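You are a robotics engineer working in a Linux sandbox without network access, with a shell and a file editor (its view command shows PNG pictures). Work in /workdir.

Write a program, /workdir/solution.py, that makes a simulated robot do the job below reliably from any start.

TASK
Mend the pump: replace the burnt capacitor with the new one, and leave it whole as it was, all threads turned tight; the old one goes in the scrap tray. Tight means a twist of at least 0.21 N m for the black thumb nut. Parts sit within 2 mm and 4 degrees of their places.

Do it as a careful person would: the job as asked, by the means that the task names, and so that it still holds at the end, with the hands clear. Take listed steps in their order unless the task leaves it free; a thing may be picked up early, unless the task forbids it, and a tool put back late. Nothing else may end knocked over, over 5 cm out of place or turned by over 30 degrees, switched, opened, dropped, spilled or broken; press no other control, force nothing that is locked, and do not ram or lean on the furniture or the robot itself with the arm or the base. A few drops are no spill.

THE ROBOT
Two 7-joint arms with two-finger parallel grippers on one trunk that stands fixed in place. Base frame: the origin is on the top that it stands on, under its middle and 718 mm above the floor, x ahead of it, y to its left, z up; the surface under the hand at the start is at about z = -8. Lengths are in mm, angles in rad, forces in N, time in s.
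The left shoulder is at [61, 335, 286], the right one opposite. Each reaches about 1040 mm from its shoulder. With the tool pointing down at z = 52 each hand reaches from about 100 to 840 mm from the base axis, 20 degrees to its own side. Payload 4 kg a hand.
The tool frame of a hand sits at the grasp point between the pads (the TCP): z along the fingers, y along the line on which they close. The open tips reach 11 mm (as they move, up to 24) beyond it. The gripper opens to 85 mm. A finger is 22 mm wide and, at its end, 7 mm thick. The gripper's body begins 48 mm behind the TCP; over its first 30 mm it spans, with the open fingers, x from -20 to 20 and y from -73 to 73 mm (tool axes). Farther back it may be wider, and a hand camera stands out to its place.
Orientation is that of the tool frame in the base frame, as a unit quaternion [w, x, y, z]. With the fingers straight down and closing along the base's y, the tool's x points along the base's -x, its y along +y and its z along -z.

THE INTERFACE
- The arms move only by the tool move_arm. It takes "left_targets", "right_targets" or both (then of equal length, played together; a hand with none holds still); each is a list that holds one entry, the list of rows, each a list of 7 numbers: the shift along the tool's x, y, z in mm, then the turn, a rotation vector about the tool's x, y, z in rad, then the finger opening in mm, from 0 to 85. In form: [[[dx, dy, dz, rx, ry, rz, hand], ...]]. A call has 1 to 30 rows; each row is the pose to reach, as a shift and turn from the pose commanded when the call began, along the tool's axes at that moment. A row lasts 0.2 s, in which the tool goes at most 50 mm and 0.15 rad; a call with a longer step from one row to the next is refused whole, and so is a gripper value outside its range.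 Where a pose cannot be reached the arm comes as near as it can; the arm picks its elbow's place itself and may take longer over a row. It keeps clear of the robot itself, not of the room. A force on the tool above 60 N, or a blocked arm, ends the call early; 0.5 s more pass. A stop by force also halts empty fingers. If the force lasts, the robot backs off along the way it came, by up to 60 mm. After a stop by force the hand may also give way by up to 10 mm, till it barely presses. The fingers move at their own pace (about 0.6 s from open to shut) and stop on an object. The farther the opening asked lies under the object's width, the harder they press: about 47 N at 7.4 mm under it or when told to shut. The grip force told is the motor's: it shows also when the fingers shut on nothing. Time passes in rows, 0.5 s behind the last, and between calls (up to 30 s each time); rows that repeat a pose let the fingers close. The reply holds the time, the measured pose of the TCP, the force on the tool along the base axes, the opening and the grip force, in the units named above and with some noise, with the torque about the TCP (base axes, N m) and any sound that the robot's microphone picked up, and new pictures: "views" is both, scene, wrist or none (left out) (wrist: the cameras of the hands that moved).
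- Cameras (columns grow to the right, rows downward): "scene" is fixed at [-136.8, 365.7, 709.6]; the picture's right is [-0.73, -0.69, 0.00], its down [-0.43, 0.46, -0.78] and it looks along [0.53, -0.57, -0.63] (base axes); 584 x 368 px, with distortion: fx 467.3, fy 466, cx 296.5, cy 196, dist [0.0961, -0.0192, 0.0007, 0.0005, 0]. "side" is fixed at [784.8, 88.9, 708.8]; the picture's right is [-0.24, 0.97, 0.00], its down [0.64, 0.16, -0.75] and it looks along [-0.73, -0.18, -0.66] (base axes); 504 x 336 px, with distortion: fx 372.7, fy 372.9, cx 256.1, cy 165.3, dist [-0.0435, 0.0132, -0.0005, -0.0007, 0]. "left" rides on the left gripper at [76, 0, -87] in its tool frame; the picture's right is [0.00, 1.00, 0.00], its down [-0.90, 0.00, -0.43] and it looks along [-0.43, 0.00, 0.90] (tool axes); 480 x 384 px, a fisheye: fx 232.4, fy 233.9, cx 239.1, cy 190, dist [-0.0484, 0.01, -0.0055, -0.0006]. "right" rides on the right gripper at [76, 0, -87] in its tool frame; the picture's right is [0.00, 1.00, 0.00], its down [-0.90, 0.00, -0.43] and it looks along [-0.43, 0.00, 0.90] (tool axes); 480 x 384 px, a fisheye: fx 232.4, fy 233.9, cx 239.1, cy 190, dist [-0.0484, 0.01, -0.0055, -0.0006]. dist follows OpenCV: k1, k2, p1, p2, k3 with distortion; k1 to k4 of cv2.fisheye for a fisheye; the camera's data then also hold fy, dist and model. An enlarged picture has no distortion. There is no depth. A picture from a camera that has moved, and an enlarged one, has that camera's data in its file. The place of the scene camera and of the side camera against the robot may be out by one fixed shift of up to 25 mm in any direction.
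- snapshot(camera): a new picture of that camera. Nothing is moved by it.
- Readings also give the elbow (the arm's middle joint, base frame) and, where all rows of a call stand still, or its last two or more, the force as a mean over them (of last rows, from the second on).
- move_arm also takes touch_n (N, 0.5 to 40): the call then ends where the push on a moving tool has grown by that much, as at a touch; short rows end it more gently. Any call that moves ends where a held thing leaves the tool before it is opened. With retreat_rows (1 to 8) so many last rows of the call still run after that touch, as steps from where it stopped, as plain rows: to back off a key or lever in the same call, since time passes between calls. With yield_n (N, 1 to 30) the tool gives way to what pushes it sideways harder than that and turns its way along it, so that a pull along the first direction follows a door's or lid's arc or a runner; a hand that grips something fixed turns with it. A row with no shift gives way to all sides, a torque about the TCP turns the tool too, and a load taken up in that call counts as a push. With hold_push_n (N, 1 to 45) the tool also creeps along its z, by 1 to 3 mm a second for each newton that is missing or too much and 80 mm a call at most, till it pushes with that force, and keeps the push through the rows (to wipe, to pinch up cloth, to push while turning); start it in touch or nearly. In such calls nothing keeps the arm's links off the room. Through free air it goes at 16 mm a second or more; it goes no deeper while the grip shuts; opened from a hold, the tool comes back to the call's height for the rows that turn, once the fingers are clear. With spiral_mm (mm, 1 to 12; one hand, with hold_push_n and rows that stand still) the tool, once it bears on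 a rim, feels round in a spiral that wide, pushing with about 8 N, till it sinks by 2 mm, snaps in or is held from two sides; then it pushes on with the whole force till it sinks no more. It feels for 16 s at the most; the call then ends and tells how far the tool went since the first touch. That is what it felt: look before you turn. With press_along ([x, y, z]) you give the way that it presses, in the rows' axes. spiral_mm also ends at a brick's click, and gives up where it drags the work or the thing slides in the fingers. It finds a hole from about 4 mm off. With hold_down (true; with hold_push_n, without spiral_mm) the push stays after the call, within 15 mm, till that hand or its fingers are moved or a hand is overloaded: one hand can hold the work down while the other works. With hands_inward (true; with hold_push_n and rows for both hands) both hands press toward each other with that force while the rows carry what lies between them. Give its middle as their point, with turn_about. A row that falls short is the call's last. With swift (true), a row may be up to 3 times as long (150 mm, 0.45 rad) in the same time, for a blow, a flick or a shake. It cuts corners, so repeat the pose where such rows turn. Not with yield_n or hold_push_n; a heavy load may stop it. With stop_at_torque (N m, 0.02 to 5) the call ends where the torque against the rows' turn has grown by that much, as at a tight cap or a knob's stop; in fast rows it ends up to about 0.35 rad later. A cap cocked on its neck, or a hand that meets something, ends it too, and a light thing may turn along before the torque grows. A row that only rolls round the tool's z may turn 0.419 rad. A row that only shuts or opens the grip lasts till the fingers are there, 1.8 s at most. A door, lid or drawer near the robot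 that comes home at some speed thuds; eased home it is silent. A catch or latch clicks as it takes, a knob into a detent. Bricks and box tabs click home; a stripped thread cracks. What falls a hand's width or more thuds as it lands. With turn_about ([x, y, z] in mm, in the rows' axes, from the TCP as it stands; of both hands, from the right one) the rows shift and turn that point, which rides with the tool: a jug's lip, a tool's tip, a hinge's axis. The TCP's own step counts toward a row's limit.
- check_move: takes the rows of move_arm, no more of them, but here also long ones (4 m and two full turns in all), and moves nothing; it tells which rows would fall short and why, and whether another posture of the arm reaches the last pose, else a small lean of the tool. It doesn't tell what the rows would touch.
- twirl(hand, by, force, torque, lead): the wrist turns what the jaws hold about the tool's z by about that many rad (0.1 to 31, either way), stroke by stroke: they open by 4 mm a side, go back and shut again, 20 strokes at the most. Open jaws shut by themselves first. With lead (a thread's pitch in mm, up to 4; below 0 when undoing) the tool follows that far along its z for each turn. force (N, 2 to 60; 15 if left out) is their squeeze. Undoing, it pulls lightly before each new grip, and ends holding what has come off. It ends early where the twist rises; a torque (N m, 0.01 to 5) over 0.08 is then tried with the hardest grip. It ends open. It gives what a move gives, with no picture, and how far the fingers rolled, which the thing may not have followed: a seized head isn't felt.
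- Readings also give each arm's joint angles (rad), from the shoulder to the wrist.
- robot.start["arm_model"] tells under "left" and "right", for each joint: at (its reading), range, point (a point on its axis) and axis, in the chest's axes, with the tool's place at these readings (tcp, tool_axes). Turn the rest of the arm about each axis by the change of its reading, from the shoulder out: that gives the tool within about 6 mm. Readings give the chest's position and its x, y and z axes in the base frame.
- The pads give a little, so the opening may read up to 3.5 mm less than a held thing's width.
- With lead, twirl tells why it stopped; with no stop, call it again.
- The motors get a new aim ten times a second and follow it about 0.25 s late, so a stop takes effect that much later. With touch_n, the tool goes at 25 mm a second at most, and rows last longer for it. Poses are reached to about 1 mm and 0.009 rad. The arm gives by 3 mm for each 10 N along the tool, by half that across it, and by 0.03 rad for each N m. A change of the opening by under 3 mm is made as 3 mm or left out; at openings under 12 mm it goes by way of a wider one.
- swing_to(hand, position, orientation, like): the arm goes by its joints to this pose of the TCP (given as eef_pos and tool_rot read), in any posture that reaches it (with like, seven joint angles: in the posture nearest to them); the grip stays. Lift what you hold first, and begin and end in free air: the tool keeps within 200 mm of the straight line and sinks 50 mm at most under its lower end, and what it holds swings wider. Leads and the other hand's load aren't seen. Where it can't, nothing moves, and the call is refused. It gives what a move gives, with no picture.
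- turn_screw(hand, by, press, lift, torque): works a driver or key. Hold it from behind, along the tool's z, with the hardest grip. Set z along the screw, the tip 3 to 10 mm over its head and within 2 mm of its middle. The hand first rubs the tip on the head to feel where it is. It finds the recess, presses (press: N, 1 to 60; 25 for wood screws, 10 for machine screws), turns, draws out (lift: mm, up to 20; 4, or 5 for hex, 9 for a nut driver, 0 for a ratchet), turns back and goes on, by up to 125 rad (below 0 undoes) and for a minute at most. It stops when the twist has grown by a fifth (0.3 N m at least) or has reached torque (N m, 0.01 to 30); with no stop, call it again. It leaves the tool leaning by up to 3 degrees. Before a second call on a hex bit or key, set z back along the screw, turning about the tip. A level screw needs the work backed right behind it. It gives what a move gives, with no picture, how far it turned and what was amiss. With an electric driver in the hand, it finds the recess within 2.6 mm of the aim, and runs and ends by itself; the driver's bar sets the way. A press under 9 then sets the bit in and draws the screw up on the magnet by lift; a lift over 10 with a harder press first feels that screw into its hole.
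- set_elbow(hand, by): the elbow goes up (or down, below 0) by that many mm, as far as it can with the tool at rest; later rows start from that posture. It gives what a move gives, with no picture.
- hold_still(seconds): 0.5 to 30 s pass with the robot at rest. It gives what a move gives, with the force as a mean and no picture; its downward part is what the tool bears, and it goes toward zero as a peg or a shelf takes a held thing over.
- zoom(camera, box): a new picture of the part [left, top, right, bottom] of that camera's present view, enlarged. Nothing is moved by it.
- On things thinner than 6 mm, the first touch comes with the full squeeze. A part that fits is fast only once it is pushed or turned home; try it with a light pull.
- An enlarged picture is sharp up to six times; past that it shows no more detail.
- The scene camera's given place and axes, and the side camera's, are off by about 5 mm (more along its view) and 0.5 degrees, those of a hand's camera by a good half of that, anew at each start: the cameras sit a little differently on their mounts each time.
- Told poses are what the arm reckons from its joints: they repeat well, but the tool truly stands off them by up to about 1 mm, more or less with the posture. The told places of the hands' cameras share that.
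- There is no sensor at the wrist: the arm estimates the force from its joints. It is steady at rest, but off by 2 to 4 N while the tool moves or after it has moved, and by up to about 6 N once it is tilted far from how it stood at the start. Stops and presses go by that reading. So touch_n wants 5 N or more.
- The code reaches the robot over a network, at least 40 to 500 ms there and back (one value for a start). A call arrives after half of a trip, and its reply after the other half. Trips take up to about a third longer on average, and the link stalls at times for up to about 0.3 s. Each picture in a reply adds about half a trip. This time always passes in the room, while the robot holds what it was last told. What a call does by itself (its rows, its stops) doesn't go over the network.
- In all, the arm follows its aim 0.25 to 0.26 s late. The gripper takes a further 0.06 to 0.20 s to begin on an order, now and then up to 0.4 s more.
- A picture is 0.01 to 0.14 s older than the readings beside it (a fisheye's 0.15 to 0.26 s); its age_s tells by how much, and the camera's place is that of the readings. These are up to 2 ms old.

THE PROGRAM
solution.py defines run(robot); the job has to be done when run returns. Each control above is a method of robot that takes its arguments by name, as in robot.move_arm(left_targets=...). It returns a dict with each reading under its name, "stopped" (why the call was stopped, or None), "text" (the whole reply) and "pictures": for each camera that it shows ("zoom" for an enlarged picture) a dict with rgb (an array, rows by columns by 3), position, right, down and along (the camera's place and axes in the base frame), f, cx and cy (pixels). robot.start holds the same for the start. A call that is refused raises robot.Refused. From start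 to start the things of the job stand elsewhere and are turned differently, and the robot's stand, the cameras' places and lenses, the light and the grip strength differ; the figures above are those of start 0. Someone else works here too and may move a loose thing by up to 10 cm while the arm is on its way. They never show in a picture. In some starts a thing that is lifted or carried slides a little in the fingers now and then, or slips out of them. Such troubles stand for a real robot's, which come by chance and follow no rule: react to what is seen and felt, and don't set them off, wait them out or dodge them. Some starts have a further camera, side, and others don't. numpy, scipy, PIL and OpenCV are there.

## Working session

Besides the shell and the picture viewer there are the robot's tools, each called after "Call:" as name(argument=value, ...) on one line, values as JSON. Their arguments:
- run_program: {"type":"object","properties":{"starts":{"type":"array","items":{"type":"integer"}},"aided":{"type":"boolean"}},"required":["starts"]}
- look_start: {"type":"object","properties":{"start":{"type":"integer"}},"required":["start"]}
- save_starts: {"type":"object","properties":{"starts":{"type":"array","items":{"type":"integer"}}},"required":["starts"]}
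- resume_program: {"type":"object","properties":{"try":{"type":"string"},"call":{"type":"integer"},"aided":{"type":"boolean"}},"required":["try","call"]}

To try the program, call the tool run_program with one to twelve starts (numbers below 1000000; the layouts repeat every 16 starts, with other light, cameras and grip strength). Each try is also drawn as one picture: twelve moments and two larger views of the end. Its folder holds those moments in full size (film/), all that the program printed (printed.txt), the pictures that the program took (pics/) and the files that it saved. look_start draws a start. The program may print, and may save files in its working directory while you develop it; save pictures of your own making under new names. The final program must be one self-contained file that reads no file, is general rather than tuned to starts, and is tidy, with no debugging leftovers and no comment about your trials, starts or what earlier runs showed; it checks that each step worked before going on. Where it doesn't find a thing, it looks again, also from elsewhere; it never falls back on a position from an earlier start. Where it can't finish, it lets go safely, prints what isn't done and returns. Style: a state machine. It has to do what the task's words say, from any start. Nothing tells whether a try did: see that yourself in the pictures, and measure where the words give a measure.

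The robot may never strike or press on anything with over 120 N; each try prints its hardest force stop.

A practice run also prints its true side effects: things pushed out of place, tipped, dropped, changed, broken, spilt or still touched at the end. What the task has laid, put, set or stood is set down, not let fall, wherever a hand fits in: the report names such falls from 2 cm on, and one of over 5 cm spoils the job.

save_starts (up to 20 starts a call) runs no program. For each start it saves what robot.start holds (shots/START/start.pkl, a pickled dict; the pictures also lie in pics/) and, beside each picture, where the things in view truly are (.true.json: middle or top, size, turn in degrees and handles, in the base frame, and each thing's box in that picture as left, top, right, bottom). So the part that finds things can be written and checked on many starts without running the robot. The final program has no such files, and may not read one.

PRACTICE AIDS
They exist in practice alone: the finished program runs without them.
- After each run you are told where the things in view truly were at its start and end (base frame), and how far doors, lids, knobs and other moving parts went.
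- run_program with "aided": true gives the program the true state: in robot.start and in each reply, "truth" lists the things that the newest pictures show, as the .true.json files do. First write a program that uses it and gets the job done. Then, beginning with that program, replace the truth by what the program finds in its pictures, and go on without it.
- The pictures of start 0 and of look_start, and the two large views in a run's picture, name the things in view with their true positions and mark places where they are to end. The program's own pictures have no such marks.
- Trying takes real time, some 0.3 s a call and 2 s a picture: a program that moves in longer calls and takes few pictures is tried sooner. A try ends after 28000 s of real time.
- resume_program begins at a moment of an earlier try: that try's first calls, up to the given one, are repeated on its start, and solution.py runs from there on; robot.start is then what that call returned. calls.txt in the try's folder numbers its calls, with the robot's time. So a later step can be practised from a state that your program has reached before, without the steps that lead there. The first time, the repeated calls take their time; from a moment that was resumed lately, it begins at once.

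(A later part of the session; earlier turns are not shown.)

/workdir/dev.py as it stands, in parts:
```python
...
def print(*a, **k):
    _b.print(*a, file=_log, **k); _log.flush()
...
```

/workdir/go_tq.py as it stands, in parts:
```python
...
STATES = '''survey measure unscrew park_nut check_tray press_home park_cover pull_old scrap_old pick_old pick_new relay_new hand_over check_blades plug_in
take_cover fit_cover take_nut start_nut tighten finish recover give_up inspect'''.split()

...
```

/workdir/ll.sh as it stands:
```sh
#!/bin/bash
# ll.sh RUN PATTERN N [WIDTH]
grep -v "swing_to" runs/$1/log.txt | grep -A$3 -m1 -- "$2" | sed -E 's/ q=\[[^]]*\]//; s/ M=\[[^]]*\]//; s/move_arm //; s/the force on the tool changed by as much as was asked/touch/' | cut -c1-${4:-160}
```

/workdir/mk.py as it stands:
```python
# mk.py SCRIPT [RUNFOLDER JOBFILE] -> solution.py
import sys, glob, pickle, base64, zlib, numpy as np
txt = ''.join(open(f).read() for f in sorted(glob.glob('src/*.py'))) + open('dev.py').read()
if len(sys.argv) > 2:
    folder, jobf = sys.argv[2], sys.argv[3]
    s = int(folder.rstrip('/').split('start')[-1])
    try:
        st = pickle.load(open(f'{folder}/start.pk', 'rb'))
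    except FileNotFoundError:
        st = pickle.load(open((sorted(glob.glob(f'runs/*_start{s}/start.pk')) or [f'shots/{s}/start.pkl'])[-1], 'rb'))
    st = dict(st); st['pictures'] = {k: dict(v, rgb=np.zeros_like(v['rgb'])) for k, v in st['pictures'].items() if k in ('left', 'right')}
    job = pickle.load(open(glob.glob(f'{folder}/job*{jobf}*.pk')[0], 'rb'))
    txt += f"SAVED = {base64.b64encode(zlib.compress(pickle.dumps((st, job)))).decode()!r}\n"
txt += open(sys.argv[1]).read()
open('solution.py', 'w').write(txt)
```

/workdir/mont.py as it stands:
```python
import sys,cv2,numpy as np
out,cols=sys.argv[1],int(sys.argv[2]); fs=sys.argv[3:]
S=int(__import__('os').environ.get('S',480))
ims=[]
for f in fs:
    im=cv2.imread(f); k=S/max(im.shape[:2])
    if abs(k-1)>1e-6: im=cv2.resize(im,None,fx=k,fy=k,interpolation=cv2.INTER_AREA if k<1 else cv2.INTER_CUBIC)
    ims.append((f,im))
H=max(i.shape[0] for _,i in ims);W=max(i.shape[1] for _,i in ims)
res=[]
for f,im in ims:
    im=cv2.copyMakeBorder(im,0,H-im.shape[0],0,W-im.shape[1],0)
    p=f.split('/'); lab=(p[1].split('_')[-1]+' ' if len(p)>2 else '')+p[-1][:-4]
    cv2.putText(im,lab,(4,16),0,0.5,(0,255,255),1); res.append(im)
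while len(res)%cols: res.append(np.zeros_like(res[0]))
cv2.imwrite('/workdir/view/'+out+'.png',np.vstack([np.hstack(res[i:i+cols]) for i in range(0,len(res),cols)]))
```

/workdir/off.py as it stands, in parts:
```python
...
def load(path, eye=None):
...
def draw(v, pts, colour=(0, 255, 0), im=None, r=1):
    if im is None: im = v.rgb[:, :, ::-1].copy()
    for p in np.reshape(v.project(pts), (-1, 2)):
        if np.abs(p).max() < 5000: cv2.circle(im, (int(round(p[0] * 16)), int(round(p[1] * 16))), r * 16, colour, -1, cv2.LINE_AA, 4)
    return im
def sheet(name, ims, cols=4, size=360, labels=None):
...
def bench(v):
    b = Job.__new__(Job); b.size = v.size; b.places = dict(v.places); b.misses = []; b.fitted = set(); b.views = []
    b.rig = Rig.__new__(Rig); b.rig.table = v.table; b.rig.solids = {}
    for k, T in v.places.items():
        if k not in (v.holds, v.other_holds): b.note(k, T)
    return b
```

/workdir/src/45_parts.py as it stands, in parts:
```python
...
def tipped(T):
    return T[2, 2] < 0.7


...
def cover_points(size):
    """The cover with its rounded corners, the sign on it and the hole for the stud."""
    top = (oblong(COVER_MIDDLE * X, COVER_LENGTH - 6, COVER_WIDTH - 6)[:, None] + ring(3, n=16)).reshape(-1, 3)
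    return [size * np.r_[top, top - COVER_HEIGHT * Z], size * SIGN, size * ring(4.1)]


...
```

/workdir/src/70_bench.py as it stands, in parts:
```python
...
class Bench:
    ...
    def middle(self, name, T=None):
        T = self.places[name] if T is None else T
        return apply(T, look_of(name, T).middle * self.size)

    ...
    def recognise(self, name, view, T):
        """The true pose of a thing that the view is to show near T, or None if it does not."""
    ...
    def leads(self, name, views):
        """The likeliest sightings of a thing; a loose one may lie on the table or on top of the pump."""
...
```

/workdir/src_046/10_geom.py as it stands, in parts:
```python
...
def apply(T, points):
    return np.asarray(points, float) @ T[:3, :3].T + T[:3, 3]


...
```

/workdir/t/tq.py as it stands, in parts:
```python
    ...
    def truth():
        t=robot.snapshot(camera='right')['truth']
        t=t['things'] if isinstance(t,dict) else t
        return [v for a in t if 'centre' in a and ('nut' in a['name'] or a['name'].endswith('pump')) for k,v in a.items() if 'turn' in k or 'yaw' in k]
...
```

```bash
cd /workdir && cat src/50_see.py; cat dev.py
```

```text
# ---------------------------------------------------------------- reading pictures

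def sample(image, pixels):
    """The picture's values at the pixels, NaN outside it."""
    places = np.reshape(np.float32(pixels), (-1, *np.shape(pixels)[-2:]))
    return cv2.remap(image, places, None, cv2.INTER_LINEAR, borderValue=np.nan).reshape(np.shape(pixels)[:-1])


def shades(view, blur=1.0):
    return np.moveaxis(cv2.GaussianBlur(view.rgb.astype(np.float32), (0, 0), blur), -1, 0)


def lightness(view, blur=1.0):
    return np.log(shades(view, blur).mean(0) + 8)


def darkness(view):
    return -lightness(view)


def whiteness(view):
    return np.log(shades(view, 0.8).min(0) + 40)


def yellowness(view):
    r, g, b = shades(view)
    return 2 * (np.minimum(r, g) - b) / (np.maximum(r, g) + 20)


def redness(view):
    r, g, b = shades(view, 0.8)
    return 2.5 * (r - g) / (r + g + b + 30)


def brownness(view):
    r, g, b = shades(view, 0.8)
    return 4 * np.minimum(r - b, 2 * (g - b)) / (r + g + b + 30)


def sharpness(view):
    energy = ndimage.gaussian_laplace(whiteness(view), 1.0) ** 2
    return 4 * cv2.GaussianBlur(energy / (energy + 3e-4), (0, 0), 8)


def outlines(mask, least):
    """The outer outlines of the mask's patches that cover at least so many pixels."""
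    found = cv2.findContours(mask.astype(np.uint8), cv2.RETR_LIST, cv2.CHAIN_APPROX_SIMPLE)[0]
    return [outline for outline in found if -cv2.contourArea(outline, oriented=True) >= least]


def steps(image, starts, normals, reach, signed=True):
    """Along each normal, the offset and size of the picture's steepest fall (or rise) within reach (pixels)."""
    offsets = np.arange(-reach - 1.0, reach + 1.1, 0.5)
    profile = sample(image, starts[:, None] + offsets[:, None] * normals[:, None])
    fall = np.nan_to_num(profile[:, :-2] - profile[:, 2:])
    fall = fall if signed else np.abs(fall)
    best = fall[:, 1:-1].argmax(1) + 1
    before, peak, after = (fall[np.arange(len(fall)), best + k] for k in (-1, 0, 1))
    fine = np.clip(0.5 * (after - before) / np.maximum(2 * peak - before - after, 1e-6), -1, 1)
    return offsets[best + 1] + 0.5 * fine, peak


def warning_signs(view):
    """The corners (pixels) of each yellow warning triangle."""
    yellow, (red, _, blue) = yellowness(view), shades(view)
    signs = []
    for outline in (outline for level in (0.66, 0.44, 0.9, 0.28) for outline in outlines(yellow > level, 300)):
        hull = cv2.convexHull(outline)
        corners = cv2.approxPolyDP(hull, 0.06 * cv2.arcLength(hull, True), True)[:, 0].astype(float)
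        if len(corners) != 3 or any(np.linalg.norm((sign - corners).mean(0)) < 8 for sign in signs):
            continue
        area = np.linalg.det(corners[1:] - corners[0]) / 2
        if not 0.8 < cv2.contourArea(outline) / abs(area) < 1.35:
            continue
        corners = corners[::int(np.sign(area))]
        for reach in (5, 2):
            sides = []
            for a, b in zip(corners, np.roll(corners, -1, 0)):
                along = a + np.linspace(0.12, 0.88, 30)[:, None] * (b - a)
                normal = np.tile(unit(b - a)[::-1] * [1, -1], (30, 1))
                edge = along + steps(-blue / np.maximum(red, 1), along, normal, reach)[0][:, None] * normal
                dx, dy, x, y = cv2.fitLine(edge.astype(np.float32), cv2.DIST_HUBER, 0.4, 0.01, 0.001).ravel()
                sides.append([dy, -dx, y * dx - x * dy])
            corners = np.cross(np.roll(sides, 1, 0), sides)
            corners = corners[:, :2] / corners[:, 2:]
        signs.append(corners)
    return signs


def silhouette(view, T, points, count=90):
    """Points of a convex body that lie evenly along its outline in the picture, and the outward normals there."""
    pixels = view.project(apply(T, points))
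    hull = cv2.convexHull(pixels.astype(np.float32), returnPoints=False).ravel()
    ahead = np.roll(hull, -1)
    edges = pixels[ahead] - pixels[hull]
    lengths = np.linalg.norm(edges, axis=1) + 1e-9
    ends = np.cumsum(lengths)
    marks = (np.arange(count) + 0.5) / count * ends[-1]
    k = np.searchsorted(ends, marks)
    rest = ((ends[k] - marks) / lengths[k])[:, None]
    return points[hull[k]] * rest + points[ahead[k]] * (1 - rest), unit(edges[k])[:, ::-1] * [1, -1]


def edge_scores(slopes, pixels, normals, signed=True):
    """How plainly (up to 1) the picture has edges with these normals at these pixels, as a mean over the last axis."""
    dx, dy = (np.nan_to_num(sample(slope, pixels)) for slope in slopes)
    across, along = -dx * normals[:, 0] - dy * normals[:, 1], dy * normals[:, 0] - dx * normals[:, 1]
    plain = (np.maximum(across, 0) if signed else np.abs(across)) - 0.5 * np.abs(along)
    return (np.maximum(plain, 0) / (np.abs(plain) + 0.03)).mean(-1)


def convex_edges(view, T, parts, counts):
    return map(np.vstack, zip(*(silhouette(view, T, part, count) for part, count in zip(parts, counts))))


def board_edges(view, T, size, slots=True):
    parts = [size * oblong(BOARD, BOARD_LENGTH, BOARD_WIDTH), *slot_points(size) * slots]
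    points, normals = convex_edges(view, T, parts, (90, 90, 90))
    return points, np.r_[normals[:90], -normals[90:]]


def can_edges(view, T, size):
    body, height = can_points(size), apply(inverse(T), view.pose[:3, 3])[2]
    ends = [body[:40]] * int(height < -5) + [body[-40:]] * int(height > CAN_LENGTH * size + 5)
    return convex_edges(view, T, [body, *ends], (90, 40))


def cover_edges(view, T, size):
    height = apply(inverse(T), view.pose[:3, 3])[2]
    return convex_edges(view, T, cover_points(size), (120, 45, 25) if height > 12 else (120,))


def nut_edges(view, T, size):
    """Both ends of the near teeth; from the side also their ridges, else the whole face that is turned to the camera."""
    camera = apply(inverse(T), view.pose[:3, 3])
    if camera[2] > NUT_HEIGHT / 2:
        height, depth, rings = NUT_HEIGHT, -NUT_TEETH[2], [size * ring(NUT_BORE / 2, NUT_HEIGHT)]
    else:
        height, depth, rings = NUT_HEIGHT - NUT_TEETH[2], NUT_TEETH[2], [size * ring(radius) for radius in NUT_COLLAR]
    slant = abs(unit(camera - height * Z)[2])
    corners = size * np.stack([ring(NUT_TEETH[0], height, 24)[::2], ring(NUT_TEETH[1], height, 24)[1::2]], 1).reshape(-1, 3)
    sides = np.repeat(np.roll(corners, -1, 0) - corners, 3, 0)
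    face = np.repeat(corners, 3, 0) + sides * np.tile([0.22, 0.5, 0.78], 24)[:, None]
    near = (np.cross(sides, Z) * unit(camera - face)).sum(1) > 0.5
    shown = near | (slant > 0.2)
    tips = corners[::2][(corners[::2, :2] @ unit(camera[:2]) > 5) & (slant < 0.6)]
    ridges = np.linspace(tips, tips + depth * size * Z, 20)[2:-2].reshape(-1, 3)
    points = np.r_[face[shown], face[near] + depth * size * Z, ridges]
    sides = np.r_[sides[shown], sides[near], np.broadcast_to(Z, ridges.shape)]
    normals = unit(view.project(apply(T, points + 0.1 * sides)) - view.project(apply(T, points)))[:, ::-1] * [1, -1]
    return map(np.vstack, zip((points, normals), *(silhouette(view, T, part, 30) for part in rings if slant > 0.2)))


# For each thing: its edges in a view (points, and normals in the picture), the quality in which they show, and
# whether the normals always point to the darker side.
EDGES = {
    "socket": (board_edges, whiteness, True),
    "board": (functools.partial(board_edges, slots=False), whiteness, True),
    "cover": (cover_edges, whiteness, False),
    "nut": (nut_edges, lambda view: 1.5 * lightness(view, 1.3), False),
    "new": (can_edges, whiteness, False),
    "old": (can_edges, lightness, False),
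}


class EdgeFit:
    """Moves a thing from the pose T until its edges lie on those in the views.

    spread says how far it may be off along and about the axes of the pivot, or else its own."""

    def __init__(self, name, views, T, size, spread, pivot=None):
        self.edges, quality, self.signed = EDGES[name]
        self.views, self.size, self.spread = views, size, np.array(spread, float)
        self.pivot = T if pivot is None else pivot
        self.offset = inverse(self.pivot) @ T
        self.cameras, self.images = [view.pose for view in views], [quality(view) for view in views]
        self.slopes = [np.gradient(cv2.GaussianBlur(image, (0, 0), 1.2))[::-1] for image in self.images]
        self.scales = [view.focal[0] / np.linalg.norm((T - view.pose)[:3, 3]) for view in views]

    def pose(self, x):
        return nudged(self.pivot, x[:6] * self.spread) @ self.offset

    def pixels(self, x, k, points):
        """Each view but the first may also be out of place by a millimetre or two."""
        play = 1.5 * x[3 + 3 * k:6 + 3 * k] * bool(k)
        return self.views[k].project(apply(self.pose(x), points) + play, self.cameras[k])

    def matches(self, x, k, reach, slack):
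        """The edge points in view k, their normals, where they belong and how surely."""
        points, normals = self.edges(self.views[k], self.pose(x), self.size)
        pixels = self.pixels(x, k, points)
        if reach:
            offsets, falls = steps(self.images[k], pixels, normals, reach, self.signed)
            return points, normals, pixels + offsets[:, None] * normals, np.clip(falls / 0.05, 0, 1)
        slack *= self.scales[k]
        shifts = np.mgrid[-slack:slack:2, -slack:slack:2].reshape(2, -1).T
        scores = edge_scores(self.slopes[k], pixels + shifts[:, None], normals, self.signed)
        return points, normals, pixels + shifts[scores.argmax()], np.ones(len(points))

    def settle(self, start, slack):
        x = np.r_[start, np.zeros(3 * len(self.views) - 3)]
        for reach in (None, 8, 5, 3, 2, 2):
            points, *rest = zip(*(self.matches(x, k, reach, slack) for k in range(len(self.views))))
            normals, wanted, weights = map(np.concatenate, rest)

            def misses(x):
                return ((np.vstack([self.pixels(x, *each) for each in enumerate(points)]) - wanted) * normals).sum(1)

            J = (np.array([misses(x + d) for d in np.eye(len(x)) * 1e-4]) - misses(x)).T * 1e4
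            for _ in range(4):
                miss = misses(x)
                w = 0.1 * weights / (1 + (miss / (0.3 * reach)) ** 2) if reach else 0.1 * weights
                x = x - np.linalg.solve(J.T @ (J * w[:, None]) + np.eye(len(x)), J.T @ (w * miss) + x * bool(reach))
        return float(np.mean(np.exp(-misses(x) ** 2) * weights)), tuple(x[:6])

    def best(self, slack):
        """The pose, which may look slack mm off at first, and how much of the edges was found (0 to 1)."""
        found, x = self.settle(np.zeros(6), slack)
        starts = qmc.Halton(6, scramble=False)
        for count, width in ((30, 1.7), (12, 0.8), (8, 0.3)):
            found, x = max((found, x), *(self.settle(x + width * (2 * start - 1), slack) for start in starts.random(count)))
        return self.pose(np.array(x)), found


def sign_near(view, T, size):
    """The corners, in the order of SIGN, of the warning sign that looks most like that of a cover at T, or None."""
    expected = view.project(apply(T, SIGN * size))
    signs = [np.roll(corners, k, 0) for corners in warning_signs(view) for k in range(3)]
    return min(signs, key=lambda corners: np.linalg.norm(corners - expected), default=None)


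def fit_sign(view, corners, T, size, spread):
    """The cover's pose near T that puts its warning sign on these corners, and the miss in pixels."""
    def misses(x):
        return np.r_[(view.project(apply(nudged(T, x * spread), SIGN * size)) - corners).ravel(), 0.4 * x]

    step = least_squares(misses, np.zeros(6)).x
    return nudged(T, step * spread), np.linalg.norm(misses(step))


def level_cover(view, height, size, doubt):
    """The pose of a cover in view that stands upright with its top near this height, or None."""
    slopes = np.gradient(lightness(view, 2.5))[::-1]
    top = size * oblong(COVER_MIDDLE * X, COVER_LENGTH, COVER_WIDTH)
    best, cover = 0.2, None
    for corners in (np.roll(corners, k, 0) for corners in warning_signs(view) for k in range(3)):
        places = view.at_height(corners, height)
        T = upright(places.mean(0), bearing(places[1] - places[2])) @ pose(-SIGN.mean(0) * size)
        T, miss = fit_sign(view, corners, T, size, np.array([30, 30, doubt, 0.004, 0.004, 0.5]))
        points, normals = silhouette(view, T, top)
        score = edge_scores(slopes, view.project(apply(T, points)), normals, signed=False)
        if miss < 3 and score > best:
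            best, cover = score, T
    return cover


def right_way_up(view, T, size):
    """Of the cover's four poses that fill the same box as T, the first that has its sign where the view allows."""
    def agreement(cover):
        spots = apply(cover, (0.6 * SIGN + 0.4 * SIGN.mean(0)) * size)
        in_view = unit(view.pose[:3, 3] - spots[0]) @ cover[:3, 2] > 0.2
        return in_view * (1 if np.any(sample(yellowness(view), view.project(spots)) > 0.44) else -1)

    centre = pose(COVER_CENTRE * size)
    return max((T @ centre @ spin(math.pi * axis) @ inverse(centre) for axis in (0 * X, Z, X, Y)), key=agreement)


def is_grey(view, T, size):
    """Whether the view has little colour where a cover at T would be."""
    inside = COVER_CENTRE + np.mgrid[-2:3, -2:3, -2:3].reshape(3, -1).T * COVER_SIDES / 5
    colours = shades(view)
    return np.nanmedian(sample(np.ptp(colours, axis=0) / (colours.max(0) + 20), view.project(apply(T, inside * size)))) < 0.25


def calibrate(eye, sights, cover, size):
    """Finds the camera's true mount, the cover's pose and its size from (view, sign corners) pairs.

    The arm's own errors shift a whole picture, so the sign's shape counts for more than its place."""
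    scales = np.array([3, 3, 3, 0.005, 0.005, 0.005])

    def misses(x):
        eye.correction = x[5:] * scales
        sign = apply(upright(x[:3], x[3]), SIGN * x[4])
        off = np.array([view.project(sign) - corners for view, corners in sights])
        common = off.mean(1, keepdims=True)
        return np.r_[(off - common).ravel() / 0.3, common.ravel() / 1.5, x[5:], (x[4] - size) / 0.02]

    x = least_squares(misses, np.r_[cover[:3, 3], bearing(cover[:3, 0]), size, np.zeros(6)], loss="soft_l1").x
    return upright(x[:3], x[3]), x[4], np.median(np.abs(misses(x)))


def shows_collar(view, nut, size):
    points, normals = silhouette(view, nut, size * ring(NUT_COLLAR[0]))
    return edge_scores(np.gradient(lightness(view, 1.3))[::-1], view.project(apply(nut, points)), normals, False) > 0.3


def fit_blades(views, T, size):
    """The capacitor's pose, rolled so that its blades lie on edges, and how plain those are (0 to 1).

    The blades mirror their surroundings, so an edge counts whichever side of it is the brighter."""
    rolls, shifts = np.radians(np.arange(-90, 90)), np.mgrid[-3:3.1:0.75, -3:3.1:0.75].reshape(2, -1).T
    scores = np.zeros(len(rolls))
    for view in views:
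        body = EdgeFit("new", [view], T, size, [2, 2, 2, 0.01, 0.01, 1e-4]).best(3)[0]
        slopes = np.gradient(lightness(view, 1.0))[::-1]
        for i, roll in enumerate(rolls):
            rolled = body @ spin(roll * Z)
            points, normals = convex_edges(view, rolled, blade_points(size), (40, 40))
            scores[i] += edge_scores(slopes, view.project(apply(rolled, points)) + shifts[:, None], normals, False).max()
    scores = ndimage.gaussian_filter1d(scores / len(views), 1.0, mode="wrap")
    return T @ spin(rolls[scores.argmax()] * Z), scores.max()


# ---- development only
import pickle, time, os, builtins as _b
np.set_printoptions(precision=2, suppress=True, linewidth=220)
_log = open('log.txt', 'w')
def print(*a, **k):
    _b.print(*a, file=_log, **k); _log.flush()
TRUTH = {}; DEV = {'job': None, 'state': '', 'n': 0, 'pic': 0}
def _note(r):
    t = r.get('truth')
    if t:
        for a in (t['things'] if isinstance(t, dict) else t):
            if 'centre' in a: TRUTH[a['name']] = a
_call = Rig.call
def _logged(self, control, **k):
    try:
        r = _call(self, control, **k)
    except Exception as e:
        print('  REFUSED', control, e); raise
    _note(r); DEV['n'] += 1
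    h = k.get('hand') or ('left' if 'left_targets' in k else 'right' if 'right_targets' in k else None)
    R = self.readings
    opts = {a: round(b, 2) if isinstance(b, float) else b for a, b in k.items() if 'targets' not in a and a not in ('hand', 'position', 'orientation', 'like')}
    if h and control != 'check_move':
        n = len(k.get(h + '_targets', [[]])[0])
        extra = [l for l in r['text'].split('\n') if not (l.strip().startswith(('left_', 'right_', 'chest', 'clock')) or 'joints allow' in l)]
        print(f"  #{DEV['n']} {control} {h} n={n} {opts or ''} t={R['clock']} p={R[h+'_eef_pos']} q={np.round(R[h+'_joint angles'],2).tolist()} F={R[h+'_wrist_force']} M={R[h+'_moment']} w={R[h+'_grip_width']}/{R[h+'_finger_force']} {' | '.join(extra)}")
    elif control == 'check_move':
        print(f"  #{DEV['n']} check_move {h}", r['text'].replace('\n', ' | '))
    return r
Rig.call = _logged
def keep(name, v, **more):
    cv2.imwrite(name + '.png', v.rgb[:, :, ::-1])
    d = {k: x for k, x in v.__dict__.items() if k in ('tool', 'told', 'focal', 'centre', 'bend')}
    a = v.eye.arm; j = DEV['job']
    d.update(hand=a.name, correction=v.eye.correction.copy(), mount=v.eye.mount, width=a.width, joints=a.joints, holds=a.holds, grasp=a.grasp,
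             other_tool=a.other.pose, other_joints=a.other.joints, other_width=a.other.width, other_holds=a.other.holds, other_grasp=a.other.grasp,
             table=a.rig.table, truth=dict(TRUTH), **more)
    if j: d.update(size=j.size, places=dict(j.places))
    pickle.dump(d, open(name + '.pkl', 'wb'))
    return v
def _kept(f, kind):
    def g(self, *a, **k):
        v = f(self, *a, **k); name = f"v{DEV['n']:03d}_{DEV['state']}_{kind}{self.arm.name[0]}"
        print('  picture', name)
        return keep(name, v)
    return g
Eye.zoom = _kept(Eye.zoom, 'z'); Eye.look = _kept(Eye.look, 'f')
_fb = fit_blades
def fit_blades(views, T, size):
    r = _fb(views, T, size); print('    blades %.2f' % r[1], 'roll %.0f' % math.degrees(turn_vector((inverse(T) @ r[0])[:3, :3])[2]))
    return r
def save_job(job, state):
    d = dict(size=job.size, places=job.places, footprints=job.rig.footprints, table=job.rig.table, solids={k: [(s.to_own, s.half) for s in v] for k, v in job.rig.solids.items()},
             main=job.main.name, state=state, more={k: getattr(job, k) for k in ('fitted', 'done', 'failures', 'misses')}, arms=[(a.opening, a.holds, a.grasp, a.held_width, a.load, a.aim, a.eye.correction) for a in job.rig.arms])
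    pickle.dump(d, open(f"job{DEV['n']:03d}_{state}.pk", 'wb'))
def load_job(robot):
    import base64, zlib
    st, d = pickle.loads(zlib.decompress(base64.b64decode(SAVED)))
    class R:
        start = st
        def __getattr__(self, k): return getattr(robot, k)
    job = DEV['job'] = Job(R()); rig = job.rig
    rig.readings.update(robot.start); rig.call('hold_still', seconds=0.5)
    job.size, job.places, job.rig.footprints, rig.table = d['size'], d['places'], d['footprints'], d['table']
    rig.solids = {k: [Solid(inverse(a), *h) for a, h in v] for k, v in d['solids'].items()}
    job.main, job.helper = rig.arms if d['main'] == 'left' else rig.arms[::-1]
    for a, v in zip(rig.arms, d['arms']):
        a.opening, a.holds, a.grasp, a.held_width, a.load, a.aim, a.eye.correction = v
    for k, v in d.get('more', {}).items(): setattr(job, k, v)
    DEV['resume'] = d['state']
    return job
```

```bash
cd /workdir && sed -i 's/take_cover fit_cover take_nut/take_cover turn_cover fit_cover take_nut/' go.py go_tq.py && ls runs/047_start167 | grep -v pkl | tail -60 | tr '\n' ' '; ls runs | tail -5
```

```text
v666_recover_zl.png v672_recover_zr.png v677_recover_zl.png v680_recover_zl.png v687_recover_zr.png v694_recover_zl.png v696_recover_zl.png v698_recover_zl.png v700_recover_zl.png v704_recover_zr.png v709_recover_zr.png v711_recover_zr.png v716_recover_zl.png v719_recover_zl.png v726_recover_zr.png v732_recover_zl.png v735_recover_zl.png v742_recover_zr.png v745_recover_zr.png v751_recover_zl.png v753_recover_zl.png v755_recover_zl.png v761_recover_zr.png v765_recover_zl.png v770_recover_zl.png v772_recover_zl.png v775_recover_zl.png v778_recover_zl.png v780_recover_zl.png v782_recover_zl.png v792_recover_zr.png v795_recover_zr.png v799_recover_zr.png v804_recover_zl.png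 v806_recover_zl.png v812_recover_zr.png v817_recover_zl.png v821_recover_zr.png v825_recover_zr.png v827_recover_zr.png v831_recover_zr.png v837_recover_zl.png v839_recover_zl.png v844_recover_zr.png v850_recover_zl.png v854_recover_zl.png v856_recover_zl.png v858_recover_zl.png v864_recover_zr.png v870_recover_zl.png v875_recover_zl.png v879_recover_zr.png v881_recover_zr.png v887_recover_zl.png v889_recover_zl.png v892_recover_zl.png v896_recover_zr.png v898_recover_zr.png v901_recover_zr.png v909_recover_zl.png 047_start160
047_start166
047_start167
047_start180
047_start184
```

```bash
cd /workdir && ls runs/047_start167 | grep -E "^(v2[6-9]|v3[0-9]|job)" | grep -v pkl | tr '\n' ' '; cat > t/tc.py <<'E'
import sys,time; sys.path.insert(0,'/workdir')
from off import *
fs=[f for f in sorted(glob.glob('runs/047_start167/v*.png')) if 277<=int(os.path.basename(f)[1:4])<=387]
ims=[];labs=[]
for f in fs:
    v=load(f); b=bench(v); b.fitted={'new'}
    t=time.time()
    L=b.leads('cover',[v])
    im=v.rgb[:,:,::-1].copy()
    out=[]
    for T in L:
        im=draw(v,apply(T,cover_points(b.size)[0]),(0,255,255),im)
        R=b.recognise('cover',v,T)
        out.append((b.middle('cover',T).round(), tipped(T), None if R is None else (b.middle('cover',R).round(1), R[:3,2].round(2), R[:3,0].round(2))))
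        if R is not None:
            for p in cover_points(b.size): im=draw(v,apply(R,p),(0,255,0),im)
    print(os.path.basename(f),'%.1fs'%(time.time()-t),out)
    ims.append(im);labs.append(os.path.basename(f)[:4])
print([ (k,x['centre']) for k,x in v.truth.items()])
sheet('tc',ims,6,270,labs)
E
OMP_NUM_THREADS=1 python3 t/tc.py
```

```text
job000_survey.pk job023_measure.pk job065_unscrew.pk job130_park_nut.pk job135_take_cover.pk job145_park_cover.pk job151_pull_old.pk job173_scrap_old.pk job175_recover.pk job179_pick_old.pk job189_scrap_old.pk job198_check_tray.pk job201_pick_new.pk job218_hand_over.pk job235_check_blades.pk job242_plug_in.pk job263_press_home.pk job263_take_cover.pk job274_fit_cover.pk job275_recover.pk job340_recover.pk job373_recover.pk job373_take_cover.pk job380_recover.pk job441_recover.pk job521_recover.pk job593_recover.pk job677_recover.pk job753_recover.pk job837_recover.pk job909_give_up.pk v266_take_cover_zl.png v274_take_cover_zl.png v277_recover_zl.png v283_recover_zr.png v289_recover_zl.png v295_recover_zr.png v301_recover_zl.png v303_recover_zl.png v305_recover_zl.png v307_recover_zl.png v313_recover_zr.png v316_recover_zr.png v325_recover_zl.png v327_recover_zl.png v329_recover_zl.png v332_recover_zl.png v334_recover_zl.png v336_recover_zl.png v338_recover_zl.png v340_recover_zl.png v342_recover_zl.png v345_recover_zl.png v347_recover_zl.png v353_recover_zr.png v359_recover_zl.png v365_recover_zr.png v371_recover_zl.png v373_recover_zl.png v380_take_cover_zr.png v385_recover_zl.png v387_recover_zl.png v391_recover_zr.png v396_recover_zl.png v398_recover_zl.png Traceback (most recent call last):
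  File "/workdir/t/tc.py", line 8, in <module>
    L=b.leads('cover',[v])
  File "/workdir/src/70_bench.py", line 218, in leads
    low, high = (self.sightings(look, views, floor + LOOKS[look].height * self.size)
    ^^^^^^^^^
  File "/workdir/src/70_bench.py", line 218, in <genexpr>
    low, high = (self.sightings(look, views, floor + LOOKS[look].height * self.size)
                 ~~~~~~~~~~~~~~^^^^^^^^^^^^^^^^^^^^^^^^^^^^^^^^^^^^^^^^^^^^^^^^^^^^^
  File "/workdir/src/70_bench.py", line 128, in sightings
    if weight > 1.5 and -10 < self.rig.trunk_distance(T[None, :3, 3]) < 700:
                              ~~~~~~~~~~~~~~~~~~~~~~~^^^^^^^^^^^^^^^^
  File "/workdir/src/30_motion.py", line 34, in trunk_distance
    + [np.linalg.norm((points - arm.chain.shoulder)[:, :2], axis=1) - 70 for arm in self.arms], axis=0)
                                                                                    ^^^^^^^^^
AttributeError: 'Rig' object has no attribute 'arms'
```

```bash
cd /workdir && sed -i "s/v=load(f); b=bench(v); b.fitted={'new'}/v=load(f); b=bench(v); b.fitted={'new'}; b.rig.trunk_distance=lambda p: np.full(len(p),200.)/" t/tc.py && OMP_NUM_THREADS=1 python3 t/tc.py
```

```text
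v277_recover_zl.png 2.8s [(array([152., -63.,  52.]), np.True_, (array([153.7, -62.5,  23.6]), array([ 0.11, -0.99,  0.  ]), array([0.99, 0.11, 0.  ])))]
v283_recover_zr.png 6.4s [(array([154., -62.,  52.]), np.True_, (array([153.8, -62.7,  21.7]), array([ 0.1 , -0.99,  0.01]), array([ 0.99,  0.1 , -0.  ]))), (array([178., -69.,  90.]), np.True_, (array([184.7, -56.4,  17.5]), array([ 0.08, -1.  , -0.06]), array([0.99, 0.07, 0.07])))]
v289_recover_zl.png 0.2s []
v295_recover_zr.png 5.4s [(array([154., -63.,  52.]), np.True_, (array([155.8, -64.9,  23.3]), array([ 0.1, -1. ,  0. ]), array([1. , 0.1, 0. ]))), (array([165., -54.,  90.]), np.True_, (array([156.4, -64.6,  23.5]), array([ 0.1 , -0.99,  0.  ]), array([ 0.99,  0.1 , -0.  ])))]
v301_recover_zl.png 2.8s [(array([153., -63.,  52.]), np.True_, (array([144.6, -64.9,  42.4]), array([0.99, 0.1 , 0.  ]), array([-0.,  0.,  1.])))]
v303_recover_zl.png 3.2s [(array([152., -62.,  52.]), np.True_, (array([170.9, -73.1,  43.6]), array([ 0.99,  0.11, -0.06]), array([ 0.07, -0.07,  1.  ])))]
v305_recover_zl.png 3.2s [(array([151., -62.,  52.]), np.True_, (array([151.4, -64.8,  23.2]), array([ 0.1 , -0.99,  0.05]), array([ 1.  ,  0.09, -0.02])))]
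v307_recover_zl.png 3.1s [(array([ 528., -421.,   52.]), np.True_, None)]
v313_recover_zr.png 3.1s [(array([  92., -255.,   52.]), np.True_, None)]
v316_recover_zr.png 5.5s [(array([153., -64.,  52.]), np.True_, (array([154.3, -67.2,  23.6]), array([-0.1,  1. , -0. ]), array([-1. , -0.1,  0. ]))), (array([153., -37.,  90.]), np.True_, (array([164.8, -42.5,  41.8]), array([ 1.  ,  0.09, -0.01]), array([-0.  ,  0.09,  1.  ])))]
v325_recover_zl.png 3.0s [(array([153., -65.,  52.]), np.True_, (array([155.8, -68.9,  26.7]), array([ 0.1 , -0.98,  0.17]), array([ 1.  ,  0.09, -0.04])))]
v327_recover_zl.png 5.6s [(array([154., -62.,  52.]), np.True_, (array([143. , -74. ,  42.4]), array([ 0.99,  0.14, -0.01]), array([0.01, 0.02, 1.  ]))), (array([134., -86.,  90.]), np.True_, (array([143.6, -81. ,  42.5]), array([ 0.99,  0.13, -0.01]), array([ 0.02, -0.15,  0.99])))]
v329_recover_zl.png 0.2s []
v332_recover_zl.png 0.3s []
v334_recover_zl.png 3.2s [(array([153., -61.,  52.]), np.True_, None)]
v336_recover_zl.png 0.2s []
v338_recover_zl.png 0.2s []
v340_recover_zl.png 0.2s []
v342_recover_zl.png 5.7s [(array([ 436., -181.,   58.]), np.False_, None), (array([153., -63.,  52.]), np.True_, (array([150.7, -74.3,  40.7]), array([1.  , 0.09, 0.03]), array([-0.03, -0.02,  1.  ]))), (array([156., -74.,  90.]), np.True_, (array([167.9, -73.1,  42.5]), array([0.99, 0.12, 0.  ]), array([ 0., -0.,  1.])))]
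v345_recover_zl.png 0.2s []
v347_recover_zl.png 3.2s [(array([152., -62.,  52.]), np.True_, (array([150.3, -59.5,  20.6]), array([ 0.11, -0.99, -0.09]), array([0.99, 0.11, 0.02])))]
v353_recover_zr.png 5.2s [(array([153., -63.,  52.]), np.True_, (array([153.9, -64.2,  23.3]), array([ 0.09, -1.  ,  0.  ]), array([ 1.  ,  0.09, -0.  ]))), (array([160., -51.,  90.]), np.True_, (array([154.2, -63.8,  23.5]), array([ 0.09, -1.  ,  0.  ]), array([ 1.  ,  0.09, -0.  ])))]
v359_recover_zl.png 10.8s [(array([-41.,  72.,  58.]), np.False_, None), (array([154., -63.,  52.]), np.True_, (array([145.1, -75.1,  42.4]), array([0.99, 0.1 , 0.  ]), array([-0., -0.,  1.]))), (array([  73., -293.,   52.]), np.True_, None), (array([  82., -269.,   90.]), np.True_, None), (array([153., -74.,  90.]), np.True_, (array([145. , -75.3,  42.5]), array([0.99, 0.1 , 0.  ]), array([ 0., -0.,  1.])))]
v365_recover_zr.png 0.2s []
v371_recover_zl.png 2.7s [(array([153., -62.,  52.]), np.True_, None)]
v373_recover_zl.png 0.2s []
v380_take_cover_zr.png 0.1s []
v385_recover_zl.png 3.3s [(array([ 443., -189.,   58.]), np.False_, None), (array([152., -59.,  52.]), np.True_, (array([146.8, -65.3,  25. ]), array([-0.1 ,  0.99,  0.01]), array([0.99, 0.1 , 0.  ])))]
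v387_recover_zl.png 0.2s []
[('blue water pump', [267.0, -32.0, 90.0]), ('grey terminal cover', [155.0, -67.0, 25.0]), ('new capacitor', [271.0, -1.0, 139.0]), ('black thumb nut', [175.0, -193.0, 2.0]), ('water pump leaflet', [477.0, -10.0, 118.0]), ('work cloth', [592.0, 232.0, -6.0]), ('scrap tray', [286.0, -289.0, 7.0]), ('spares block', [210.0, 161.0, 4.0]), ('ball bearing', [700.0, 326.0, 60.0]), ('red side cutters', [676.0, 57.0, 2.0]), ('part wound stator', [700.0, 324.0, 55.0]), ('burnt capacitor', [289.0, -293.0, 13.0]), ('red side cutters handle', [688.0, 34.0, 2.0]), ('emery paper', [724.0, -2.0, -5.0]), ('cotton thread', [533.0, -202.0, -6.0]), ('slot wedge', [735.0, 67.0, -4.0]), ('orange side cutters', [750.0, -14.0, 1.0]), ('orange side cutters handle', [777.0, -19.0, 1.0])]
```

View /workdir/view/tc.png

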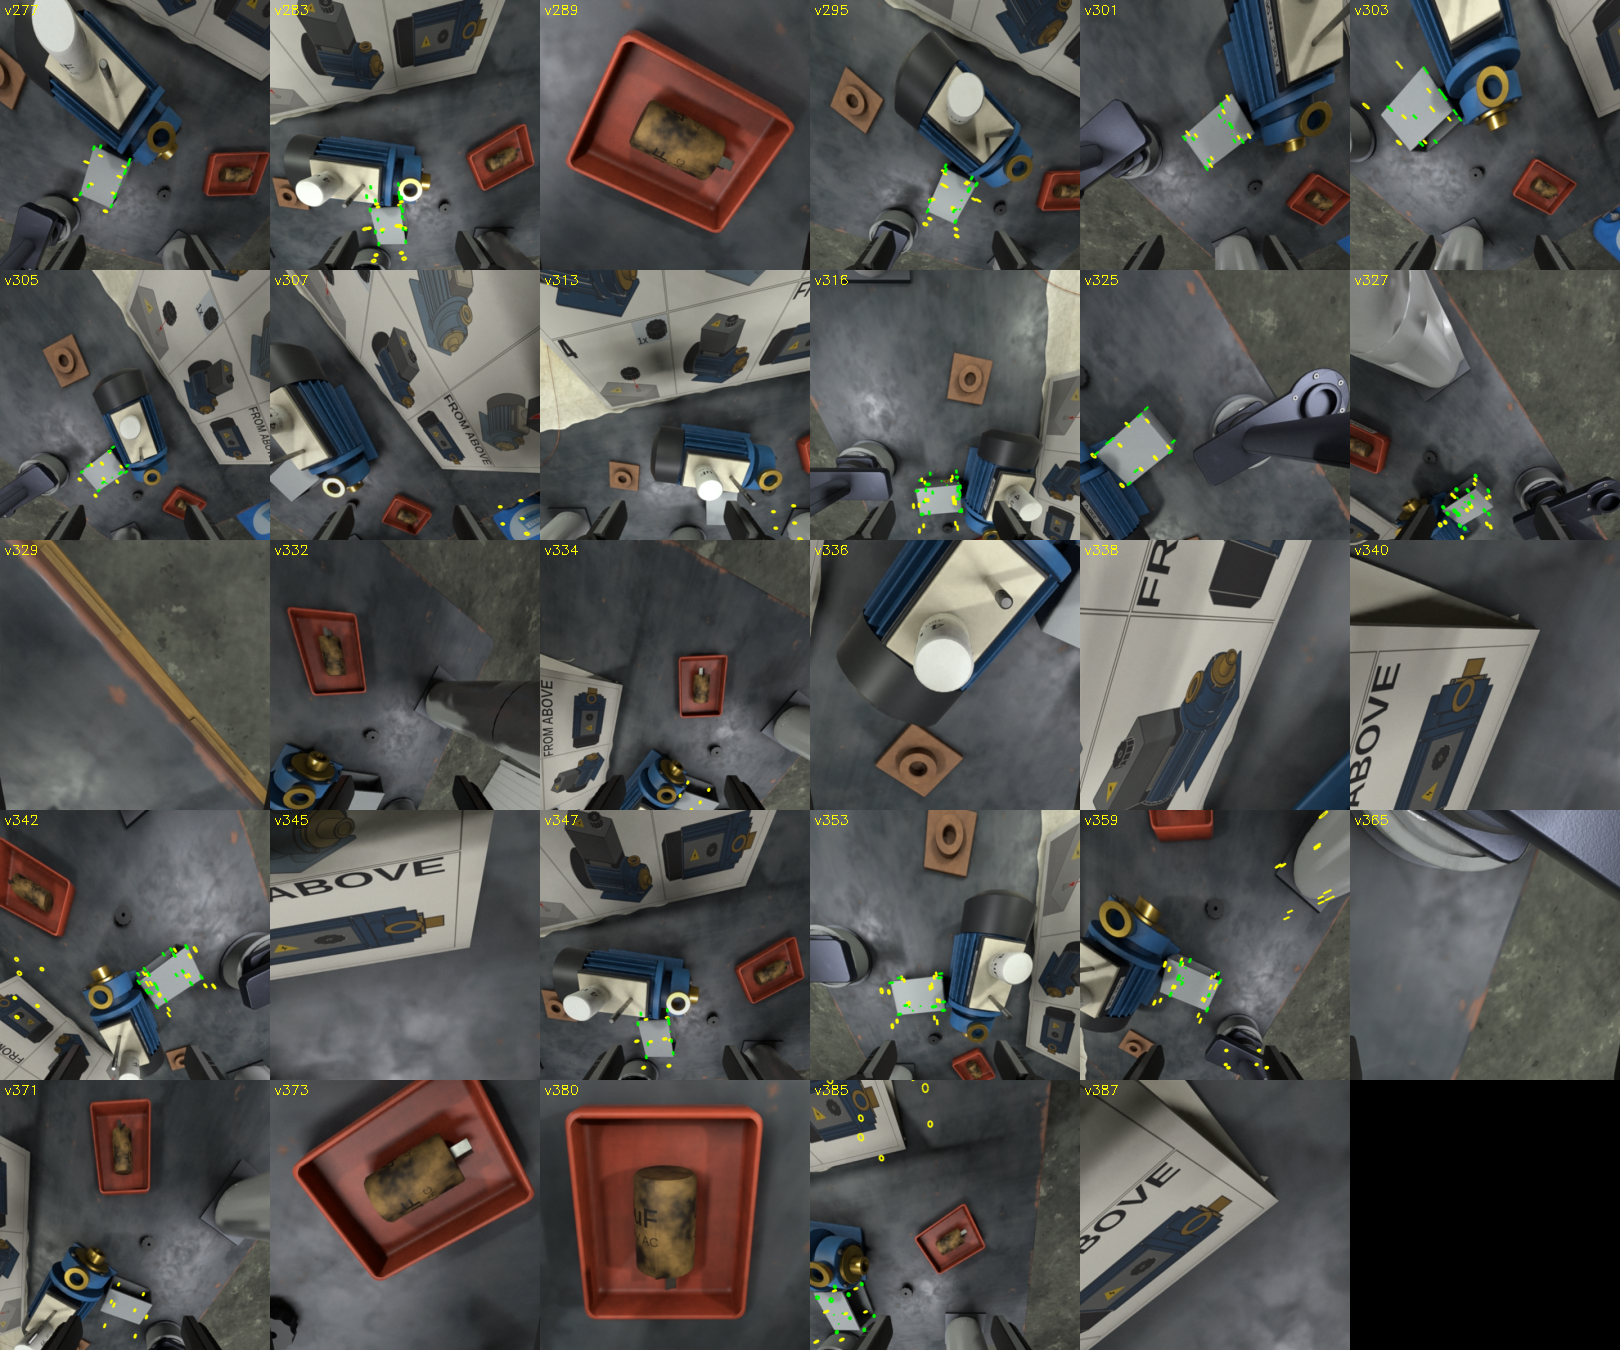

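```bash
cd /workdir && python3 mk.py go.py runs/047_start167 274_fit_cover && ./ll.sh 047_start167 "== fit_cover" 8 260
```

```text
== fit_cover #274 t=765.8 main=left size=0.999 table=-4.6 cpu=90
  #275 left n=9  t=772.0 p=[190.0, -113.7, 205.3] F=[-2.0, -2.0, -2.5] w=51.2/0.1 stopped in row 9 (left hand): the held thing left the tool; the commanded pose is now the measured one
!! TROUBLE fit_cover the cover slipped out of the left hand ['fit_cover', 'peer', 'travel', 'play']
fit_cover: the cover slipped out of the left hand
== recover #275 t=772.0 main=left size=0.999 table=-4.6 cpu=90
  #276 left n=1  t=773.7 p=[170.7, -120.5, 218.3] F=[-0.7, -0.3, -2.1] w=85.2/0.0 
  picture v277_recover_zl
  #278 left n=12  t=777.4 p=[471.6, 169.8, 317.8] F=[-0.6, -0.9, -1.4] w=85.2/0.0 
  #279 left n=11  t=781.0 p=[379.8, 559.9, 419.1] F=[-0.6, -1.6, 0.1] w=85.2/0.0 
```

Call:
resume_program(try="047_start167", call=274, aided=true)

```text
start 167: the program ran to its end; ended at 823 s after 20 calls; force stops 0; side effects: none; picture: runs/048_start167/film.png
truly, at the start (base frame, mm): blue water pump middle [267.0, -32.0, 90.0], turned -98.0 degrees; grey terminal cover middle [269.0, -19.0, 145.0], turned -98.0 degrees; new capacitor middle [245.0, 219.0, 11.0], turned 132.0 degrees; black thumb nut middle [266.0, -42.0, 185.0], turned -98.0 degrees; scrap tray top [286.0, -289.0, -2.0], turned -58.0 degrees; water pump leaflet middle [477.0, -10.0, 118.0], turned -80.0 degrees; work cloth middle [592.0, 232.0, -6.0], its own corners [[247.0, 576.0, -5.0], [435.0, -218.0, -6.0], [895.0, -75.0, -6.0], [760.0, 648.0, -5.0]], 100% lying open; scrap tray middle [286.0, -289.0, 7.0], turned -58.0 degrees; spares block middle [210.0, 161.0, 4.0], turned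 -99.0 degrees; ball bearing middle [700.0, 326.0, 60.0], turned -80.0 degrees; red side cutters middle [676.0, 57.0, 2.0], turned 55.0 degrees
truly, at the end (base frame, mm): blue water pump middle [267.0, -32.0, 90.0], turned -98.0 degrees; grey terminal cover middle [102.0, -254.0, 22.0], turned 136.0 degrees; new capacitor middle [271.0, -1.0, 139.0], turned 83.0 degrees; black thumb nut middle [173.0, -192.0, 2.0], turned 120.0 degrees; burnt capacitor middle [289.0, -293.0, 13.0], turned -148.0 degrees; scrap tray top [286.0, -289.0, -2.0], turned -58.0 degrees
truly, parts that move: red side cutters handle turns from 0 (shut) to 38 (open) degrees: 0 at the start, 0 to 0 on the way, 0 at the end; orange side cutters handle turns from 0 (shut) to 38 (open) degrees: 0 at the start, 0 to 0 on the way, 0 at the end
fit_cover#2: the cover slipped out of the left hand
turn_cover#16: the left hand finds no room there
turn_cover#16: the right hand finds no room there
turn_cover#16: the left hand finds no room there
turn_cover#16: the right hand finds no room there
turn_cover#16: the left hand finds no room there
turn_cover#16: the right hand finds no room there
turn_cover#16: the left hand finds no room there
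turn_cover#16: the right hand finds no room there
END give_up 822.5 right
```

```bash
cd /workdir && cut -c1-250 runs/048_start167/log.txt | sed 's/ q=\[[^]]*\]//' | head -60; ls runs/048_start167; S=500 python3 mont.py a 3 runs/048_start167/v*.png runs/048_start167/film/*11*
```

```text
== fit_cover #1 t=767.2 main=left size=0.999 table=-4.6 cpu=1
  #2 move_arm left n=9  t=770.5 p=[181.8, -70.0, 235.2] F=[-1.2, 0.6, -1.7] M=[0.17, -0.22, 0.04] w=51.2/0.0 stopped in row 9 (left hand): the held thing left the tool; the commanded pose is now the measu
!! TROUBLE fit_cover the cover slipped out of the left hand ['fit_cover', 'travel', 'play']
   place pump [265.23 -42.55 178.7 ] x [-0.14 -0.99 -0.  ] z [-0. -0.  1.]
   place stud [265.23 -42.55 178.7 ] x [-0.14 -0.99 -0.  ] z [-0. -0.  1.]
   place nut [ 175.64 -191.77   -4.22] x [1.   0.   0.01] z [-0.01 -0.    1.  ]
   place cover [ 95.5  -89.66  58.28] x [-0.87  0.5   0.  ] z [ 0. -0.  1.]
   place old [ 299.05 -308.24   14.21] x [0.3  0.19 0.94] z [-0.53  0.85 -0.  ]
   place leaflet [386.13 -14.73  -5.  ] x [ 0.14 -0.99  0.  ] z [0.5  0.07 0.87]
   place tray [ 286.55 -288.63   -5.  ] x [-0.53  0.84  0.  ] z [0. 0. 1.]
   place block [211.18 159.38  -5.  ] x [0.17 0.98 0.  ] z [0. 0. 1.]
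   place new [271.07  -0.88 120.95] x [-0.14 -0.99 -0.  ] z [-0. -0.  1.]
fit_cover: the cover slipped out of the left hand
== recover #2 t=770.5 main=left size=0.999 table=-4.6 cpu=2
  #3 move_arm left n=10  t=773.5 p=[461.2, 217.5, 332.1] F=[-1.9, 1.3, -0.8] M=[-0.07, -0.24, -0.04] w=51.2/0.0 
  #4 move_arm left n=9  t=776.3 p=[379.2, 560.1, 421.3] F=[-1.8, -1.0, -0.7] M=[0.16, -0.25, 0.17] w=51.2/0.1 
  #5 move_arm right n=9  t=779.7 p=[393.4, -238.7, 313.0] F=[-1.2, -1.0, -0.6] M=[0.19, -0.21, -0.09] w=85.2/0.1 
  #6 move_arm right n=9  t=782.9 p=[179.5, -94.5, 218.8] F=[-1.4, 0.1, 0.0] M=[0.08, -0.22, -0.05] w=85.2/0.0 
  picture v007_recover_zr
  #8 move_arm right n=8  t=786.2 p=[407.9, -271.2, 324.9] F=[-1.3, -1.0, 0.3] M=[0.11, -0.03, -0.01] w=85.2/0.1 
  #9 move_arm right n=8  t=788.7 p=[379.5, -560.3, 420.5] F=[-0.2, 1.1, 0.4] M=[-0.16, 0.02, -0.01] w=85.2/0.0 
  #10 move_arm left n=11  t=792.5 p=[474.9, 346.6, 398.7] F=[-0.9, 0.2, -2.2] M=[0.08, -0.26, 0.11] w=85.2/0.1 
  #11 move_arm left n=11  t=796.1 p=[398.9, -45.8, 240.6] F=[-0.7, -0.5, -1.6] M=[0.32, -0.02, 0.19] w=85.2/0.1 
  #12 move_arm left n=10  t=799.0 p=[142.2, -198.4, 128.1] F=[-0.8, -0.2, -0.7] M=[0.37, -0.08, 0.03] w=85.2/0.0 
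  picture v013_recover_zl
    fit cover 1 found 0.09 moved [ 14.66 -10.74  -5.83] turned [ 0.32 -5.03 -3.58]
  #14 move_arm left n=5  t=802.7 p=[125.6, -234.3, 117.6] F=[-1.1, 1.9, -2.3] M=[-0.11, 0.2, 0.33] w=85.2/0.0 
  #15 swing_to left n=0  t=805.9 p=[125.5, -235.7, 117.5] F=[-0.3, 1.9, -1.8] M=[-0.11, 0.29, 0.25] w=85.2/0.1 
  picture v016_recover_zl
    fit cover 1 found 0.35 moved [ 10.85 -22.03   0.23] turned [0.58 0.13 0.03]
    fit cover 1 found 0.84 moved [ 1.66 -4.87 -0.  ] turned [0.03 0.47 0.06]
    fit cover 1 found 0.21 moved [17.72  2.51 -0.16] turned [ 0.06 -0.02 -0.19]
    fit cover 1 found 0.41 moved [  3.55 -20.75  -0.63] turned [0.56 0.06 0.05]
    fit cover 1 found 0.27 moved [16.91  1.39 -0.1 ] turned [-0.    0.28  0.  ]
    fit cover 1 found 0.30 moved [ 7.91 -8.54 -0.18] turned [ 0.   -0.05  0.51]
   place cover [  96.97 -294.15   23.44] x [ 0.72 -0.7   0.  ] z [-0.7  -0.72 -0.  ]
== take_cover #16 t=805.9 main=left size=0.999 table=-4.6 cpu=9
== turn_cover #16 t=805.9 main=left size=0.999 table=-4.6 cpu=9
!! TROUBLE turn_cover the left hand finds no room there ['turn_cover', 'grasps', 'ranked']
turn_cover: the left hand finds no room there
== recover #16 t=805.9 main=left size=0.999 table=-4.6 cpu=9
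== take_cover #16 t=805.9 main=right size=0.999 table=-4.6 cpu=9
== turn_cover #16 t=805.9 main=right size=0.999 table=-4.6 cpu=9
!! TROUBLE turn_cover the right hand finds no room there ['turn_cover', 'grasps', 'ranked']
turn_cover: the right hand finds no room there
== recover #16 t=805.9 main=right size=0.999 table=-4.6 cpu=9
== take_cover #16 t=805.9 main=left size=0.999 table=-4.6 cpu=9
== turn_cover #16 t=805.9 main=left size=0.999 table=-4.6 cpu=9
!! TROUBLE turn_cover the left hand finds no room there ['turn_cover', 'grasps', 'ranked']
turn_cover: the left hand finds no room there
== recover #16 t=805.9 main=left size=0.999 table=-4.6 cpu=9
== take_cover #16 t=805.9 main=right size=0.999 table=-4.6 cpu=9
== turn_cover #16 t=805.9 main=right size=0.999 table=-4.6 cpu=9
!! TROUBLE turn_cover the right hand finds no room there ['turn_cover', 'grasps', 'ranked']
turn_cover: the right hand finds no room there
== recover #16 t=805.9 main=right size=0.999 table=-4.6 cpu=9
== take_cover #16 t=805.9 main=left size=0.999 table=-4.6 cpu=9
== turn_cover #16 t=805.9 main=left size=0.999 table=-4.6 cpu=9
!! TROUBLE turn_cover the left hand finds no room there ['turn_cover', 'grasps', 'ranked']
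turn_cover: the left hand finds no room there
calls.txt
film
film.png
job001_fit_cover.pk
job002_recover.pk
job016_give_up.pk
job016_recover.pk
job016_take_cover.pk
job016_turn_cover.pk
log.txt
pics
printed.txt
solution.py
v007_recover_zr.pkl
v007_recover_zr.png
v013_recover_zl.pkl
v013_recover_zl.png
v016_recover_zl.pkl
v016_recover_zl.png
```

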